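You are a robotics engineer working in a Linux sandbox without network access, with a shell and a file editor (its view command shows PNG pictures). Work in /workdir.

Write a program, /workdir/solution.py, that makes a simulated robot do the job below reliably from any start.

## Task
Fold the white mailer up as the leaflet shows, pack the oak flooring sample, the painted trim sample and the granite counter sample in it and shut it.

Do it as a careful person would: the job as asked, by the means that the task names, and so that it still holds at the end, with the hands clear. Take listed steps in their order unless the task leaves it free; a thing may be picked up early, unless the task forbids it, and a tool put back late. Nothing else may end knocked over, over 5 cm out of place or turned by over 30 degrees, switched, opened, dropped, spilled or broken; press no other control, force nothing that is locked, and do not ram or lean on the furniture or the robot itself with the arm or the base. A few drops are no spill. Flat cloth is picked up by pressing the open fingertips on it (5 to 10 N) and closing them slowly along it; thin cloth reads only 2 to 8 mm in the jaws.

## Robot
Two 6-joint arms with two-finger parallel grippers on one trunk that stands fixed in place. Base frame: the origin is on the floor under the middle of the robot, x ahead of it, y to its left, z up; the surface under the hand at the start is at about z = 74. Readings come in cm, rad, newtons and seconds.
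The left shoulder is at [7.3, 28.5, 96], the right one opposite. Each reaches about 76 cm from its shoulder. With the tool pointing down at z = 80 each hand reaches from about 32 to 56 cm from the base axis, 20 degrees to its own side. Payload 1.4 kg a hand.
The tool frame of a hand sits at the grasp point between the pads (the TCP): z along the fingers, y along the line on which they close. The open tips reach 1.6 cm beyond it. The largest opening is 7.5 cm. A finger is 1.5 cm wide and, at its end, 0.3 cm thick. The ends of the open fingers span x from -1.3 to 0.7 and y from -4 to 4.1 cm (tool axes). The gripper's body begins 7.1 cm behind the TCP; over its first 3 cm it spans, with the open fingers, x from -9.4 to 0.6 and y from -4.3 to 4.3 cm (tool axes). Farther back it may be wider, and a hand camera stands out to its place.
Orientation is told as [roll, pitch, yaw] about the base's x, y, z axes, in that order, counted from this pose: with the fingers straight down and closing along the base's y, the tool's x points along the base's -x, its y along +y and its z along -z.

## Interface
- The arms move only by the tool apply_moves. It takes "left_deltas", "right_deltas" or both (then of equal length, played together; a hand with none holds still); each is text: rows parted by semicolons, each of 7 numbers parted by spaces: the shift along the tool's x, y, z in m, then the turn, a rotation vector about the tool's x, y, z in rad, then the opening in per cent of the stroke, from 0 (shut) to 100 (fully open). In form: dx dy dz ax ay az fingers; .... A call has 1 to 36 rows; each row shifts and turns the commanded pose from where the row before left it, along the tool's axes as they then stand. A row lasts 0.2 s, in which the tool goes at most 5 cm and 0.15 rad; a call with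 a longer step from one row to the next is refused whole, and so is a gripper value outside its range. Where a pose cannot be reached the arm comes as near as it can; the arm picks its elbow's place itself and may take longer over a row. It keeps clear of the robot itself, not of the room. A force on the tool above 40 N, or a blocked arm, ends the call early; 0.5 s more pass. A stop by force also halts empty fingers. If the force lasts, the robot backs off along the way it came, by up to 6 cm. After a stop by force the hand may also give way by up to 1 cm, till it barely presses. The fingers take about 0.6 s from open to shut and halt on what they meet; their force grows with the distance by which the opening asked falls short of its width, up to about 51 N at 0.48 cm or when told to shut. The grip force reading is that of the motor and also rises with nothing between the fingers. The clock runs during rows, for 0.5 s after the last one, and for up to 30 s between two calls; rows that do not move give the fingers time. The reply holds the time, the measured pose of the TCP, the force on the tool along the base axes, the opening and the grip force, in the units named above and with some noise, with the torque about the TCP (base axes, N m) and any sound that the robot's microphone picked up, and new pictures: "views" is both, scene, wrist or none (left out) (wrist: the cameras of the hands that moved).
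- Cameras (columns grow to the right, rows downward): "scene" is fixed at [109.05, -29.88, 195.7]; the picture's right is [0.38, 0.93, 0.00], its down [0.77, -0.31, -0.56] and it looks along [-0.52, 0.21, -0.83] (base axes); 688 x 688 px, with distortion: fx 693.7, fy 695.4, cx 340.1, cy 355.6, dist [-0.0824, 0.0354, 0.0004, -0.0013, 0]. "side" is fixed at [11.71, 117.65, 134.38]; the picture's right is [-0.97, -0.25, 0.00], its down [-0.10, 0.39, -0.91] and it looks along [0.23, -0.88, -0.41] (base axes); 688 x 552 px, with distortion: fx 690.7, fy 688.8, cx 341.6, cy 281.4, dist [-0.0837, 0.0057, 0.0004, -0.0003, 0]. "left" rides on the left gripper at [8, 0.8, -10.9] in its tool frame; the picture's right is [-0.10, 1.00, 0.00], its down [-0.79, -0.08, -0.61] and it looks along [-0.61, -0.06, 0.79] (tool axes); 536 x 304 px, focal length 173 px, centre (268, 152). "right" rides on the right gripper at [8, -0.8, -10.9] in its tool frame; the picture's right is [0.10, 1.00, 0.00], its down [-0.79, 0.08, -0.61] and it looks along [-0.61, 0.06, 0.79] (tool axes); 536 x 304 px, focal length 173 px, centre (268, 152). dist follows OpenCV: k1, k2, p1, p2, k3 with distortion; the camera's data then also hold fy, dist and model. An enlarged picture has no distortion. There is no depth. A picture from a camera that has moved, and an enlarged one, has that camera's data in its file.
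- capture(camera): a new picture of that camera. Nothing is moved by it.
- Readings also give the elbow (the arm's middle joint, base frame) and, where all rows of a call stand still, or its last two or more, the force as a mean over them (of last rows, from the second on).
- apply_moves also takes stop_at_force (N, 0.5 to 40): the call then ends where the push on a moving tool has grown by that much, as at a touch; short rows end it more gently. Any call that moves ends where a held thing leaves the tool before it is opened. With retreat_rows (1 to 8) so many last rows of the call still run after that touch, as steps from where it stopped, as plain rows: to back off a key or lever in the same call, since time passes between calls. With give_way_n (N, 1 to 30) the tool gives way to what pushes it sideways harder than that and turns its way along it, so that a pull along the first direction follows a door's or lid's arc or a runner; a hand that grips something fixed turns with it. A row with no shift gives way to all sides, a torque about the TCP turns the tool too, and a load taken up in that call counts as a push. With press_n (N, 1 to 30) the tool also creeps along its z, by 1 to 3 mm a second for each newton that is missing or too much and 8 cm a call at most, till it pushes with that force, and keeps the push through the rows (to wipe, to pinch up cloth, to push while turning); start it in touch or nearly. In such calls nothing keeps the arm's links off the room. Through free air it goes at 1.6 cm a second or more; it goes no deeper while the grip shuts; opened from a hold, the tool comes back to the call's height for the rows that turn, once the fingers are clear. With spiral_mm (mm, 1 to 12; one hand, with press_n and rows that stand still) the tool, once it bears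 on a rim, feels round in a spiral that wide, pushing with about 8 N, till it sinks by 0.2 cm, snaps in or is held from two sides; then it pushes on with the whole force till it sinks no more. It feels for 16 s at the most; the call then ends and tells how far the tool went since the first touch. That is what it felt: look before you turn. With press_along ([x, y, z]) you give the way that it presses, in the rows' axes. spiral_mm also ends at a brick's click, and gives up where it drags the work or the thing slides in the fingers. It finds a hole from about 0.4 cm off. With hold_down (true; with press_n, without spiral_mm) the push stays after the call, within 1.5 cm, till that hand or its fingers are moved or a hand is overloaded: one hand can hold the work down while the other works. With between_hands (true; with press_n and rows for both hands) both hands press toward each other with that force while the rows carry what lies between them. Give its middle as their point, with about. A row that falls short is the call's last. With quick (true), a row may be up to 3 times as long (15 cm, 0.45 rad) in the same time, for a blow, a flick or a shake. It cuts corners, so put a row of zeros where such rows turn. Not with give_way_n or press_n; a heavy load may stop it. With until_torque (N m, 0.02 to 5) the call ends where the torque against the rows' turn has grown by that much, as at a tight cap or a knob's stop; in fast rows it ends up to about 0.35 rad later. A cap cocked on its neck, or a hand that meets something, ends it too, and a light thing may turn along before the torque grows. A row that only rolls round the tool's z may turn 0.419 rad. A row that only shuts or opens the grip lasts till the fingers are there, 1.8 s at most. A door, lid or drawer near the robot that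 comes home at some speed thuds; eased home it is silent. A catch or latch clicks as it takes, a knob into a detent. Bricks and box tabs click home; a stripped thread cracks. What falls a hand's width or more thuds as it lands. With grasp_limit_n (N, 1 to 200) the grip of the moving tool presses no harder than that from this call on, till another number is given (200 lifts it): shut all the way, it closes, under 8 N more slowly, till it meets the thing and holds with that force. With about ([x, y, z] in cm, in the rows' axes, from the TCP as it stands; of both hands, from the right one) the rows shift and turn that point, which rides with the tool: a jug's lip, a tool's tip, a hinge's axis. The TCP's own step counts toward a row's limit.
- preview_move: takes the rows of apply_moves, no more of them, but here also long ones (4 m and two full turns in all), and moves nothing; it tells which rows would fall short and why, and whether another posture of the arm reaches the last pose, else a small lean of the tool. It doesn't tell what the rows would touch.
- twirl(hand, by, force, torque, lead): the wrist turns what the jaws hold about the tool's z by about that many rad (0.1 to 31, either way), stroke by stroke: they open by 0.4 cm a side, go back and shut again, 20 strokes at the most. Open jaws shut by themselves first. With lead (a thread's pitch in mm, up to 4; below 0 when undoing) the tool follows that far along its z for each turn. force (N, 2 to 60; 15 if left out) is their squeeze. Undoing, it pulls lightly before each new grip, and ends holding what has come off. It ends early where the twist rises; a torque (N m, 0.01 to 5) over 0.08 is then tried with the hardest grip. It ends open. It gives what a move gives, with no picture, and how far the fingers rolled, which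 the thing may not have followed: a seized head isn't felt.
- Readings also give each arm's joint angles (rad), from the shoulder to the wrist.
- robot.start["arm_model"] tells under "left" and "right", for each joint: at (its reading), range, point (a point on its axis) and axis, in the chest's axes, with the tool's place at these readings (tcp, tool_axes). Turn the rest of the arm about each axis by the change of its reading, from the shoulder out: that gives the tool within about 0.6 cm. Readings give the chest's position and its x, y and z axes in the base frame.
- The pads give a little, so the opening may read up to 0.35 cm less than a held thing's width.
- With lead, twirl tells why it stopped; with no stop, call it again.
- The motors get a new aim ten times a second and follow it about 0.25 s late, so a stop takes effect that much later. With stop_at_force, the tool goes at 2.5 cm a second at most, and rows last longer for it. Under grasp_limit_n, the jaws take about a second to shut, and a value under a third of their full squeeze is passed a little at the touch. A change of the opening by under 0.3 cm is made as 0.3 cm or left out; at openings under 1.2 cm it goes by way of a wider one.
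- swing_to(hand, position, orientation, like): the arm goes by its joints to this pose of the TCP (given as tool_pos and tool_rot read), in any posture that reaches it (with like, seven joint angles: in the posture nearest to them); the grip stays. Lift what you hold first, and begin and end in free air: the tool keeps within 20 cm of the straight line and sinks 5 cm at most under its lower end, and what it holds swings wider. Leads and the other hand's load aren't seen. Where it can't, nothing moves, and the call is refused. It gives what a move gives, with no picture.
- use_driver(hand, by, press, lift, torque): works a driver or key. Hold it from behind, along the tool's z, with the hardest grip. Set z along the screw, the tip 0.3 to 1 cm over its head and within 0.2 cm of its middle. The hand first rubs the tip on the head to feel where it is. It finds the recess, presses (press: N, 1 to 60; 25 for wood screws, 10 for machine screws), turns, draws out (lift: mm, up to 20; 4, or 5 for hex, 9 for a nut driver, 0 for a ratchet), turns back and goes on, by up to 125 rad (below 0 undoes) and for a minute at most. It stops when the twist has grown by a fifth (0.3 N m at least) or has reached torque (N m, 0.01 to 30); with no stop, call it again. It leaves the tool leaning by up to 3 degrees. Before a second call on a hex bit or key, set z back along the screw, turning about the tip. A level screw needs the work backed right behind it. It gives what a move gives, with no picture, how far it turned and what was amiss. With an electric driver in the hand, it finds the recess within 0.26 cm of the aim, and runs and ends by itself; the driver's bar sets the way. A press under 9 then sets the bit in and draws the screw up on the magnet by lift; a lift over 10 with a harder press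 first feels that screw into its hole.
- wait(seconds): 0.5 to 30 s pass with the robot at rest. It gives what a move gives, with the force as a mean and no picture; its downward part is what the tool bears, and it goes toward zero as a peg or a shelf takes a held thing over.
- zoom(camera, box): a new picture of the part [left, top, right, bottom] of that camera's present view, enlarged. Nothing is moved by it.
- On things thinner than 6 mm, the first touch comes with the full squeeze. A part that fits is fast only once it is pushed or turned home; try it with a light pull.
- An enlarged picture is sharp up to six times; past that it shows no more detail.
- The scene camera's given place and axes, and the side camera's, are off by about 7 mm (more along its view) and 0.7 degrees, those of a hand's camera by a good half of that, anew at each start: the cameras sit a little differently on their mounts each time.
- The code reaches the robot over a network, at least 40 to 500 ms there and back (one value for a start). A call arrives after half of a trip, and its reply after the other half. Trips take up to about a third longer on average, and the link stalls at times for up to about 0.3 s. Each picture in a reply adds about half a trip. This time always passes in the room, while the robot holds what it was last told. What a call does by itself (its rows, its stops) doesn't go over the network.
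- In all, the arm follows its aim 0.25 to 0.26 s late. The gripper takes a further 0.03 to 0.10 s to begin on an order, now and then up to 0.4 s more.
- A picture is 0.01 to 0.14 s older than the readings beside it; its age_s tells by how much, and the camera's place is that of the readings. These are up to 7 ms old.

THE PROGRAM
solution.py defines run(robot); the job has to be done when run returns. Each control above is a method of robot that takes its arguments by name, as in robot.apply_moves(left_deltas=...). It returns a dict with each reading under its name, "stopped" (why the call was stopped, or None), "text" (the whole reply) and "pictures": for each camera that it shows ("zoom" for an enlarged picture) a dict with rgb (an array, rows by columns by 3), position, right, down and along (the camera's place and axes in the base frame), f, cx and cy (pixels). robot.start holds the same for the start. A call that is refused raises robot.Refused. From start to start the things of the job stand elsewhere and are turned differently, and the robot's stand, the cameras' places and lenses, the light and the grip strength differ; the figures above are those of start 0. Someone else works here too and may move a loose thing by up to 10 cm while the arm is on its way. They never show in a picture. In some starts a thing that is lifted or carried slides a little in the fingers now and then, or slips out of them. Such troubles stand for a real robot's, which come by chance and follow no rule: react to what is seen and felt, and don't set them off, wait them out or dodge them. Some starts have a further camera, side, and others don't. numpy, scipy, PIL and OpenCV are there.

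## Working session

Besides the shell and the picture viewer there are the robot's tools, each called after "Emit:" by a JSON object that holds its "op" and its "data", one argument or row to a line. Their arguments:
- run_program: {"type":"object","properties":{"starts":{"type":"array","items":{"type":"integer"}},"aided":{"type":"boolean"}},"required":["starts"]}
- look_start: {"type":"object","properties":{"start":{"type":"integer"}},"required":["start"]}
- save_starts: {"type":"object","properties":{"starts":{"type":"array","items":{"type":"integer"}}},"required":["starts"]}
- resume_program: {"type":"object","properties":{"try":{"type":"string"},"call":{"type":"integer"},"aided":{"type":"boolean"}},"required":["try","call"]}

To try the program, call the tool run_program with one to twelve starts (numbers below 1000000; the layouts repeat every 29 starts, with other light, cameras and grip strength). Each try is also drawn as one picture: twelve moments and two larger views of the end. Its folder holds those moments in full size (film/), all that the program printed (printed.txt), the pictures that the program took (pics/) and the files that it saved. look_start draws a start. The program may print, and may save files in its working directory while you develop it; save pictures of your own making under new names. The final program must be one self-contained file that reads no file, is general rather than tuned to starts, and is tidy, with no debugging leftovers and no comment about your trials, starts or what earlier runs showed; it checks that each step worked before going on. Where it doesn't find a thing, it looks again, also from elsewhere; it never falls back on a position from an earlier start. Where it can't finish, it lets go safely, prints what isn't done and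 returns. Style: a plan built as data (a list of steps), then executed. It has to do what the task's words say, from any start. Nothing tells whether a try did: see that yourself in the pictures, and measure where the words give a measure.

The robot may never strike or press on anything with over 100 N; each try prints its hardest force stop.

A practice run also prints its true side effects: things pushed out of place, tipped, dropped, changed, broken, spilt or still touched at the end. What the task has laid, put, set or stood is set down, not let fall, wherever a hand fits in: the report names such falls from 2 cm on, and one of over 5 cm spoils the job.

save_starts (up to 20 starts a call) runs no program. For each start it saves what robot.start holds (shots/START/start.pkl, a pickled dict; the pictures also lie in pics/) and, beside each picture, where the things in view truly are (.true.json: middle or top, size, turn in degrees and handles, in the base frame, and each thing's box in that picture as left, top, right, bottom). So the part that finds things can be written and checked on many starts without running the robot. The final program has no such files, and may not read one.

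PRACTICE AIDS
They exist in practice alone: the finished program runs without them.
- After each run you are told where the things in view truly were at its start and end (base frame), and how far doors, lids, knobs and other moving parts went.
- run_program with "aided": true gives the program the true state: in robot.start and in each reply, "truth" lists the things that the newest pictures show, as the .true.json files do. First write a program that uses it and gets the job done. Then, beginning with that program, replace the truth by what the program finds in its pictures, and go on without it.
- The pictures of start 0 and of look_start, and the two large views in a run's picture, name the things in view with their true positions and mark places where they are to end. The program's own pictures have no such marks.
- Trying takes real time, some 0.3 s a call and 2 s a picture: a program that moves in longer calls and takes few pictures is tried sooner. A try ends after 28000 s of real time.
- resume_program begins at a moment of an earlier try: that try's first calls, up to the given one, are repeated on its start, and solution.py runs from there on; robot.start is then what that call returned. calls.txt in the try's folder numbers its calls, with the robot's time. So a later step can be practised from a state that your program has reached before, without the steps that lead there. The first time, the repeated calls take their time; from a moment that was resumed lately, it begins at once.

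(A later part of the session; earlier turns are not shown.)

```bash
cd /workdir; ls; wc -l dev/src/*; ls dev dev/exp
```

```text
__pycache__
bak
dev
geo0.py
pics
rect0.py
runs
shots
solution.py
start0
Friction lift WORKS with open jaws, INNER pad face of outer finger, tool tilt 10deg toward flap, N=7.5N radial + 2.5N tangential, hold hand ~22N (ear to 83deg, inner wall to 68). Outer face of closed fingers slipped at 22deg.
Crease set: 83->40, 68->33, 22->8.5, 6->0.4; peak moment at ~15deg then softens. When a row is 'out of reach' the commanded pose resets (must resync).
Run 009: ear set: 70->33,118->59,154->78,172->92 (1s), 172 held +5s ->103 (CREEP). inner wall 154/top 26 -> 82/10 (inner yields first, top little). Over-bend by pushing with closed tip along arc r=3.6..5 works.
Single-point hold: blank PIVOTS if push line misses the hold point (start 24).
data: runs/009_start3/prev.pkl (previews), runs/009_start10/pics.pkl (hand cam pics), runs/009_*/log.pkl (cmd vs readings)
  109 dev/src/10_model.py
  190 dev/src/20_arm.py
   30 dev/src/30_truth.py
  139 dev/src/40_hands.py
  359 dev/src/50_steps.py
  827 total
dev:
A.txt
B.txt
C.txt
a.py
b.py
base.py
blank.py
build.sh
c.py
calib.py
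calls.py
coll.py
coll2.py
coll3.py
coll4.py
coll5.py
coll6.py
edges.py
exp
fithand.py
fitk.py
hp.py
hs.py
kin.py
l14.py
lay.py
lg.sh
mont.py
oh.py
pre.py
r1.py
rectall.py
rectbase.py
resume.py
rho.py
sim.py
src
st
static.py
t.py
top.py

dev/exp:
e11.py
e14.py
e15.py
e16.py
e17.py
e18.py
e19.py
e20.py
e21.py
e22.py
e23.py
e24.py
e25.py
e26.py
e27.py
e28.py
e29.py
e30.py
e31.py
e32.py
head.py
state.py
```

```bash
cd /workdir/dev; cat src/10_model.py src/20_arm.py src/30_truth.py
```

```text
"""Folds the white mailer, packs the three samples in it and shuts it.

Lengths are in cm, forces in N. The mailer's frame has its origin on the table under the middle
of its floor, X toward the lid and Y to the left. Moves are written for the left side and
mirrored for the right one.
"""
import re
from collections import namedtuple

import cv2
import numpy as np
from scipy.spatial.transform import Rotation

X, Y, Z = np.eye(3)
LEFT, RIGHT = 1, -1
SIDES = (LEFT, RIGHT)
NAME = {LEFT: "left", RIGHT: "right"}
TABLE = 74.0
CARD = 0.3


class Trouble(Exception):
    """A step did not come out as it should."""


def vec(*parts):
    return np.array(parts, float)


def unit(v):
    return v / np.linalg.norm(v)


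def cos(degrees):
    return np.cos(np.radians(degrees))


def sin(degrees):
    return np.sin(np.radians(degrees))


def cross(a, b):
    return np.array([a[1] * b[2] - a[2] * b[1], a[2] * b[0] - a[0] * b[2], a[0] * b[1] - a[1] * b[0]])


def rotation(vector):
    return cv2.Rodrigues(np.asarray(vector, float))[0]


def rotvec(matrix):
    return Rotation.from_matrix(matrix).as_rotvec()


def about(axis, degrees):
    return rotation(np.radians(degrees) * axis)


def wrapped(degrees, period=360):
    return (degrees + period / 2) % period - period / 2


# ---------------------------------------------------------------- the blank

Panel = namedtuple("Panel", "parent hinge axis outline")


def cut_blank():
    """The flat blank's panels, parents first; a positive angle about `axis` folds a panel up."""
    def both_halves(half):
        return half + [(x, -y) for x, y in half[::-1]]

    panels = {
        "floor": (None, (0, 0), Z, both_halves([(-5.4, 9.33), (5.4, 9.33)])),
        "front wall": ("floor", (-5.4, 0), Y, both_halves([(-5.4, 9), (-12.46, 9)])),
        "back wall": ("floor", (5.4, 0), -Y, both_halves([(5.4, 9), (12.46, 9)])),
        "lid": ("back wall", (12.46, 0), -Y, both_halves([(12.46, 8.2), (22.85, 8.2)])),
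        "tuck": ("lid", (22.85, 0), -Y,
                 both_halves([(22.85, 7.65), (27.5, 7.65), (28.45, 7.4), (29.15, 6.7), (29.4, 5.75)])),
    }
    ear = [(5.75, 9), (12.2, 9), (12.15, 11.5), (10.7, 13.85), (6.1, 13.85), (5.75, 13.5)]
    wing = [(12.85, 8.2), (22.3, 8.2), (20.2, 14.25), (17.3, 14.2), (15.5, 13), (14, 11.5), (13, 9.5)]
    for side in SIDES:
        own = NAME[side] + " "
        for name, parent, outline in (
                ("front ear", "front wall", [(-x, y) for x, y in ear]),
                ("back ear", "back wall", ear),
                ("outer wall", "floor", [(-5.55, 9.33), (5.55, 9.33), (5.55, 16.43), (-5.55, 16.43)]),
                ("wall top", own + "outer wall", [(-5.2, 16.43), (5.2, 16.43), (5.2, 17.11), (-5.2, 17.11)]),
                ("inner wall", own + "wall top", [(-5.15, 17.11), (5.15, 17.11), (4.85, 23.8), (-4.85, 23.8)]),
                ("wing", "lid", wing)):
            panels[own + name] = (parent, (0, side * outline[0][1]), side * X, [(x, side * y) for x, y in outline])
    return {name: Panel(parent, vec(*hinge, CARD / 2), axis, np.array([(x, y, CARD / 2) for x, y in outline]))
            for name, (parent, hinge, axis, outline) in panels.items()}


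PANELS = cut_blank()
CREASES = [name for name in PANELS if name != "floor"]


def panel_frames(angles):
    """Each panel's rotation and shift from its flat place, given the creases' angles in degrees."""
    frames = {"floor": (np.eye(3), np.zeros(3))}
    for name in CREASES:
        panel = PANELS[name]
        turn, (parent_turn, parent_shift) = about(panel.axis, angles[name]), frames[panel.parent]
        frames[name] = (parent_turn @ turn, parent_turn @ (panel.hinge - turn @ panel.hinge) + parent_shift)
    return frames


# ---------------------------------------------------------------- the arms

DOWN = np.diag([-1.0, 1.0, -1.0])
FINGERTIP = vec(0, 0, 1.6)
FULL_GAP = 7.5

Key = namedtuple("Key", "position turn gap push pace lever", defaults=[FINGERTIP])
Key.__doc__ = "A TCP pose, the jaws' gap, the force to exert, the cm per row on the way and the tool's point that exerts it."


class Arm:
    """Kinematics and joint springs of one arm, and what it was last told."""

    UPPER, FORE, KINK, WRIST, TOOL = 26.4, 25.224, 0.2402, 7.41, vec(4.43, 0, 16.61)
    LOW = vec(-2.58, -1.535, 0.035, -1.535, -1.535, -2.059)
    HIGH = vec(2.58, 2.059, 3.054, 1.535, 1.535, 2.059)
    STIFFNESS = vec(7000, 6900, 6300, 1570, 1280, 1120)
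    FRICTION = vec(30, 70, 65, 14, 12, 7)

    def __init__(self, side, reply):
        self.side, self.name, self.base = side, NAME[side], vec(6, 30 * side, 96)
        self.offset = np.zeros(6)
        self.trim = np.zeros(6)
        self.lead = np.zeros(6)
        self.read(reply)
        self.take_over(self.gap)
        if np.linalg.norm(rotvec(self.told[1] @ DOWN)) < 0.04:
            self.told = (self.told[0], DOWN)

    def read(self, reply):
        self.reading = (np.array(reply[self.name + "_tool_pos"], float),
                        Rotation.from_euler("xyz", reply[self.name + "_tool_rot"]).as_matrix() @ DOWN)
        self.joints = self.solve(*self.reading)[0]
        self.gap = reply[self.name + "_gripper_width"]
        self.force = np.array(reply[self.name + "_force"], float)

    def take_over(self, gap):
        """Goes on from where the arm stands."""
        self.told = self.reading
        self.key = Key(*self.pose(), gap, np.zeros(3), 3)
        self.aim = self.joints + self.offset

    def fall_back(self, before, after, lack):
        """Goes on from a row that ended so many cm short."""
        (position, turn), self.key, self.aim = after
        step = position - before[0][0]
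        self.told = (position - step * min(1, lack / (np.linalg.norm(step) + 1e-9)), turn)

    def pose(self):
        return self.chain(self.joints + self.offset)[:2]

    def chain(self, q):
        """The TCP's position and turn, and a point on each joint's axis with that axis."""
        out = vec(np.cos(q[0]), np.sin(q[0]), 0)
        across = vec(-out[1], out[0], 0)

        def ray(angle):
            return np.sin(angle) * out + np.cos(angle) * Z

        shoulder = self.base + 2 * out
        elbow = shoulder + self.UPPER * ray(q[1])
        pitch = elbow + self.FORE * ray(q[1] + q[2] - self.KINK)
        link, yaw_axis = ray(q[1:4].sum()), ray(q[1:4].sum() + np.pi / 2)
        wrist = pitch + self.WRIST * link
        z = np.cos(q[4]) * link + np.sin(q[4]) * cross(yaw_axis, link)
        x = np.cos(q[5]) * yaw_axis + np.sin(q[5]) * cross(z, yaw_axis)
        turn = np.column_stack([x, cross(z, x), z])
        return (wrist + turn @ self.TOOL, turn, np.array([self.base, shoulder, elbow, pitch, wrist, wrist]),
                np.array([Z, across, across, across, yaw_axis, z]))

    def solve(self, position, turn):
        """The joint angles of a pose, and by how many rad they keep off the nearest limit."""
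        wrist, z = position - turn @ self.TOOL - self.base, turn[:, 2]
        swing = np.arctan2(wrist[1], wrist[0])
        out = vec(np.cos(swing), np.sin(swing), 0)
        yaw = -np.arcsin(np.clip(z @ vec(-out[1], out[0], 0), -1, 1))
        dip = np.arctan2(z @ out, z[2]) % (2 * np.pi)
        yaw_axis = np.cos(dip) * out - np.sin(dip) * Z
        roll = np.arctan2(turn[:, 0] @ cross(z, yaw_axis), turn[:, 0] @ yaw_axis)
        far, high = wrist @ out - 2 - self.WRIST * np.sin(dip), wrist[2] - self.WRIST * np.cos(dip)
        span = np.hypot(far, high)
        bend = np.arccos(np.clip((span ** 2 - self.UPPER ** 2 - self.FORE ** 2) / (2 * self.UPPER * self.FORE), -1, 1))
        lift = np.arctan2(far, high) - np.arctan2(self.FORE * np.sin(bend), self.UPPER + self.FORE * np.cos(bend))
        q = vec(swing, lift, bend + self.KINK, dip - lift - bend - self.KINK, yaw, roll)
        return q, min((q - self.LOW).min(), (self.HIGH - q).min(), (self.UPPER + self.FORE - span) / 10)

    def torques(self, q, key):
        position, turn, points, axes = self.chain(q)
        return np.cross(axes, position + turn @ key.lever - points) @ key.push

    def row(self, key):
        """The row that brings the true hand to the key, allowing for soft joints and their friction."""
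        q, margin = self.solve(key.position, key.turn)
        if margin < 0 and not getattr(self, 'warned', 0): self.warned = 1; log('      IK', self.name, np.round(q, 2), '%.2f' % margin)
        slack = self.FRICTION / self.STIFFNESS
        self.lead = np.clip(self.lead + q - self.aim, -slack, slack)
        order = q - self.offset + self.trim + self.lead + self.torques(q, key) / self.STIFFNESS
        position, turn = self.chain(np.clip(order, self.LOW + 0.01, self.HIGH - 0.01))[:2]
        shift, spin = self.told[1].T @ (position - self.told[0]), rotvec(self.told[1].T @ turn)
        shift, spin = (np.round(v * min(1, most / (np.linalg.norm(v) + 1e-9)), 5)
                       for v, most in ((shift / 100, 0.049), (spin, 0.148)))
        self.told = (self.told[0] + self.told[1] @ shift * 100, self.told[1] @ rotation(spin))
        self.key, self.aim = key, q
        return " ".join("%.5f" % v for v in (*shift, *spin)) + " %.1f" % min(100, 100 * key.gap / FULL_GAP)

    def between(self, keys):
        """One key for each row on straight lines through the keys."""
        rows, last = [], self.key
        for key in keys:
            spin = rotvec(last.turn.T @ key.turn)
            count = int(max(1, *np.ceil([np.linalg.norm(key.position - last.position) / key.pace - 1e-6,
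                                         np.linalg.norm(spin) / 0.13, np.linalg.norm(key.push - last.push) / 6,
                                         abs(key.gap - last.gap) / 2.6])))
            for share in np.arange(1, count + 1) / count:
                position, gap, push = (a + (b - a) * share for a, b in (
                    (last.position, key.position), (last.gap, key.gap), (last.push, key.push)))
                rows.append(key._replace(position=position, turn=last.turn @ rotation(spin * share), gap=gap, push=push))
            last = key
        return rows

    def swing(self, start, end):
        """Keys from one pose to another by the joints."""
        a, b = self.solve(start.position, start.turn)[0], self.solve(end.position, end.turn)[0]
        coarse = [self.chain(q)[:2] for q in np.linspace(a, b, 9)]
        count = int(1 + 8 * max(max(np.linalg.norm(p - q) / 4.2, np.linalg.norm(rotvec(r.T @ s)) / 0.125)
                                for (p, r), (q, s) in zip(coarse, coarse[1:])))
        return [Key(*self.chain(a + (b - a) * share)[:2], start.gap + (end.gap - start.gap) * share, end.push, 4.5)
                for share in np.arange(1, count + 1) / count]


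class Rig:
    """Plays keys on the two arms."""

    def __init__(self, robot):
        self.robot, self.reply, self.clicks = robot, robot.start, 0
        self.arms = {side: Arm(side, robot.start) for side in SIDES}

    def take(self, reply):
        self.reply = reply
        self.clicks += (reply.get("heard") or "").count("click")
        for arm in self.arms.values():
            arm.read(reply)
        return reply

    def move(self, paths, carrying=False, **options):
        """Plays a list of keys on each of the given sides, together.

        Card that gives way in the jaws ends a call like a lost load; unless a load is carried, the move goes on.
        """
        rows = {side: self.arms[side].between(keys) for side, keys in paths.items()}
        count = max(map(len, rows.values()))
        rows = {side: keys + keys[-1:] * (count - len(keys)) for side, keys in rows.items()}
        for first in range(0, count, 36):
            deltas, trail = {}, {}
            for side, keys in rows.items():
                arm = self.arms[side]
                trail[side], texts = [(arm.told, arm.key, arm.aim)], []
                for key in keys[first:first + 36]:
                    texts.append(arm.row(key))
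                    trail[side].append((arm.told, arm.key, arm.aim))
                deltas[NAME[side] + "_deltas"] = ";".join(texts)
            reply = self.take(self.robot.apply_moves(**deltas, **options))
            if reply["stopped"]:
                for side in rows:
                    self.arms[side].take_over(self.arms[side].key.gap)
                given = re.search(r"row (\d+).*held thing left", reply["stopped"])
                if carrying or not given:
                    raise Trouble(reply["stopped"])
                done = min(first + int(given[1]), count - 1)
                for side, keys in rows.items():
                    self.arms[side].key = keys[done]
                return self.move({side: keys[done:] for side, keys in rows.items()}, count == 1, **options)
            short = re.findall(r"(left|right) hand out of reach.*?row (\d+).*?short by ([\d.]+) cm", reply["text"])
            if short:
                row = min(int(number) for _, number, _ in short)
                for side in rows:
                    lack = sum(float(cm) for name, _, cm in short if name == NAME[side])
                    self.arms[side].fall_back(trail[side][row - 1], trail[side][row], lack)
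                raise Trouble("the %s hand fell short" % short[0][0])

    def settle(self, side):
        """In free air, takes up what the arm lacks to its key."""
        arm = self.arms[side]
        if arm.aim[2] > 0.75:
            arm.trim = np.clip(arm.trim + 0.8 * (arm.aim - arm.joints - arm.offset), -0.05, 0.05)

    def wait(self, seconds):
        self.take(self.robot.wait(seconds=seconds))


import os
SHOOT=('outer half','inner down','flap gripped','front creased','front folded','wall held','slid','rocked','straddled','right off','front ear','released','ear lifted','ear folded','inner lifted','over ear','left off','back held','outer up','clamped','side let go','gripped','over box','packed','lid held','tuck folded','lid let go','wings let go','by lid','end')
class Eyes:
    """Stand-in for vision: reads the truth."""
    def __init__(self, rig):
        self.rig=rig; self.angle={n:0. for n in CREASES}; self.place=np.zeros(3); self.n=0; self.shown={}; self.samples={}; self.note(rig.reply)
    def note(self,r):
        for t in r.get('truth') or []:
            n=t['name']
            if n=='white mailer': self.tilt=t.get('tilt') or 0; h=wrapped(t['yaw']+90); self.place=vec(*(np.array(t['centre'][:2])-(5.4 if self.angle['back wall']>5 else -5.4)*(1-cos(self.tilt))*vec(cos(h),sin(h))),h)
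            elif 'now' in t and n.startswith('white mailer'): self.angle[n[13:].replace('lid wing','wing').replace('tuck flap','tuck')]=t['now']
            elif 'sample' in n: self.samples[n]=t
    def look(self,tag='',at=(0,0,4),rad=24):
        if self.angle['right outer wall']>80 and self.angle['right inner wall']>80: at=(0,0,9); rad=26
        R=self.rig.robot
        if hasattr(R,'snap'): self.note(self.rig.take(R.wait(.3))); R.snap(tag)
        else:
            if not hasattr(self,'fixed'):
                try: self.fixed='side',R.capture(camera='side')['pictures']['side']
                except R.Refused: self.fixed='scene',R.capture(camera='scene')['pictures']['scene']
            name,cam=self.fixed
            P=vec(*self.place[:2],TABLE)+about(Z,self.place[2])@vec(*at)-cam['position']; u,v=vec(P@cam['right'],P@cam['down'])/(P@cam['along'])*cam['f']+[cam['cx'],cam['cy']]; r=rad*cam['f']/np.linalg.norm(P); H,W=cam['rgb'].shape[:2]
            if tag in SHOOT:
                for c in ('left','right'): self.note(R.capture(camera=c))
            if tag in ('back held','side let go','wings let go','end'): self.note(R.capture(camera='scene'))
            o=R.zoom(camera=name,box=[int(max(0,u-r)),int(max(0,v-r*H/W)),int(min(W,u+r)),int(min(H,v+r*H/W))]); self.note(o)
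            im=o['pictures']['zoom']['rgb'][...,::-1].copy(); cv2.putText(im,'%d %s'%(self.n,tag),(3,22),0,.8,(0,255,255),2); cv2.imwrite('s%02d.png'%self.n,im); self.n+=1
        if tag not in os.environ.get("QUIET","").split(","): log('%d %-12s t%.0f'%(self.n-1,tag,self.rig.reply['t']),np.round(self.place,1),'tilt %.0f'%self.tilt,' '.join('%s=%.0f'%(''.join(w[0] for w in n.split()) if ' ' in n else n,a) for n,a in self.angle.items() if abs(a-self.shown.get(n,0))>1.5 and not self.shown.update({n:a})),*([] if hasattr(R,'snap') else ['\n        ']+['%s tip %s gap %.2f F %s'%(NAME[s][0],np.round(about(Z,-self.place[2])@(a.pose()[0]+a.pose()[1]@FINGERTIP-vec(*self.place[:2],TABLE)),1),a.gap,np.round(a.force)) for s,a in self.rig.arms.items()]))
```

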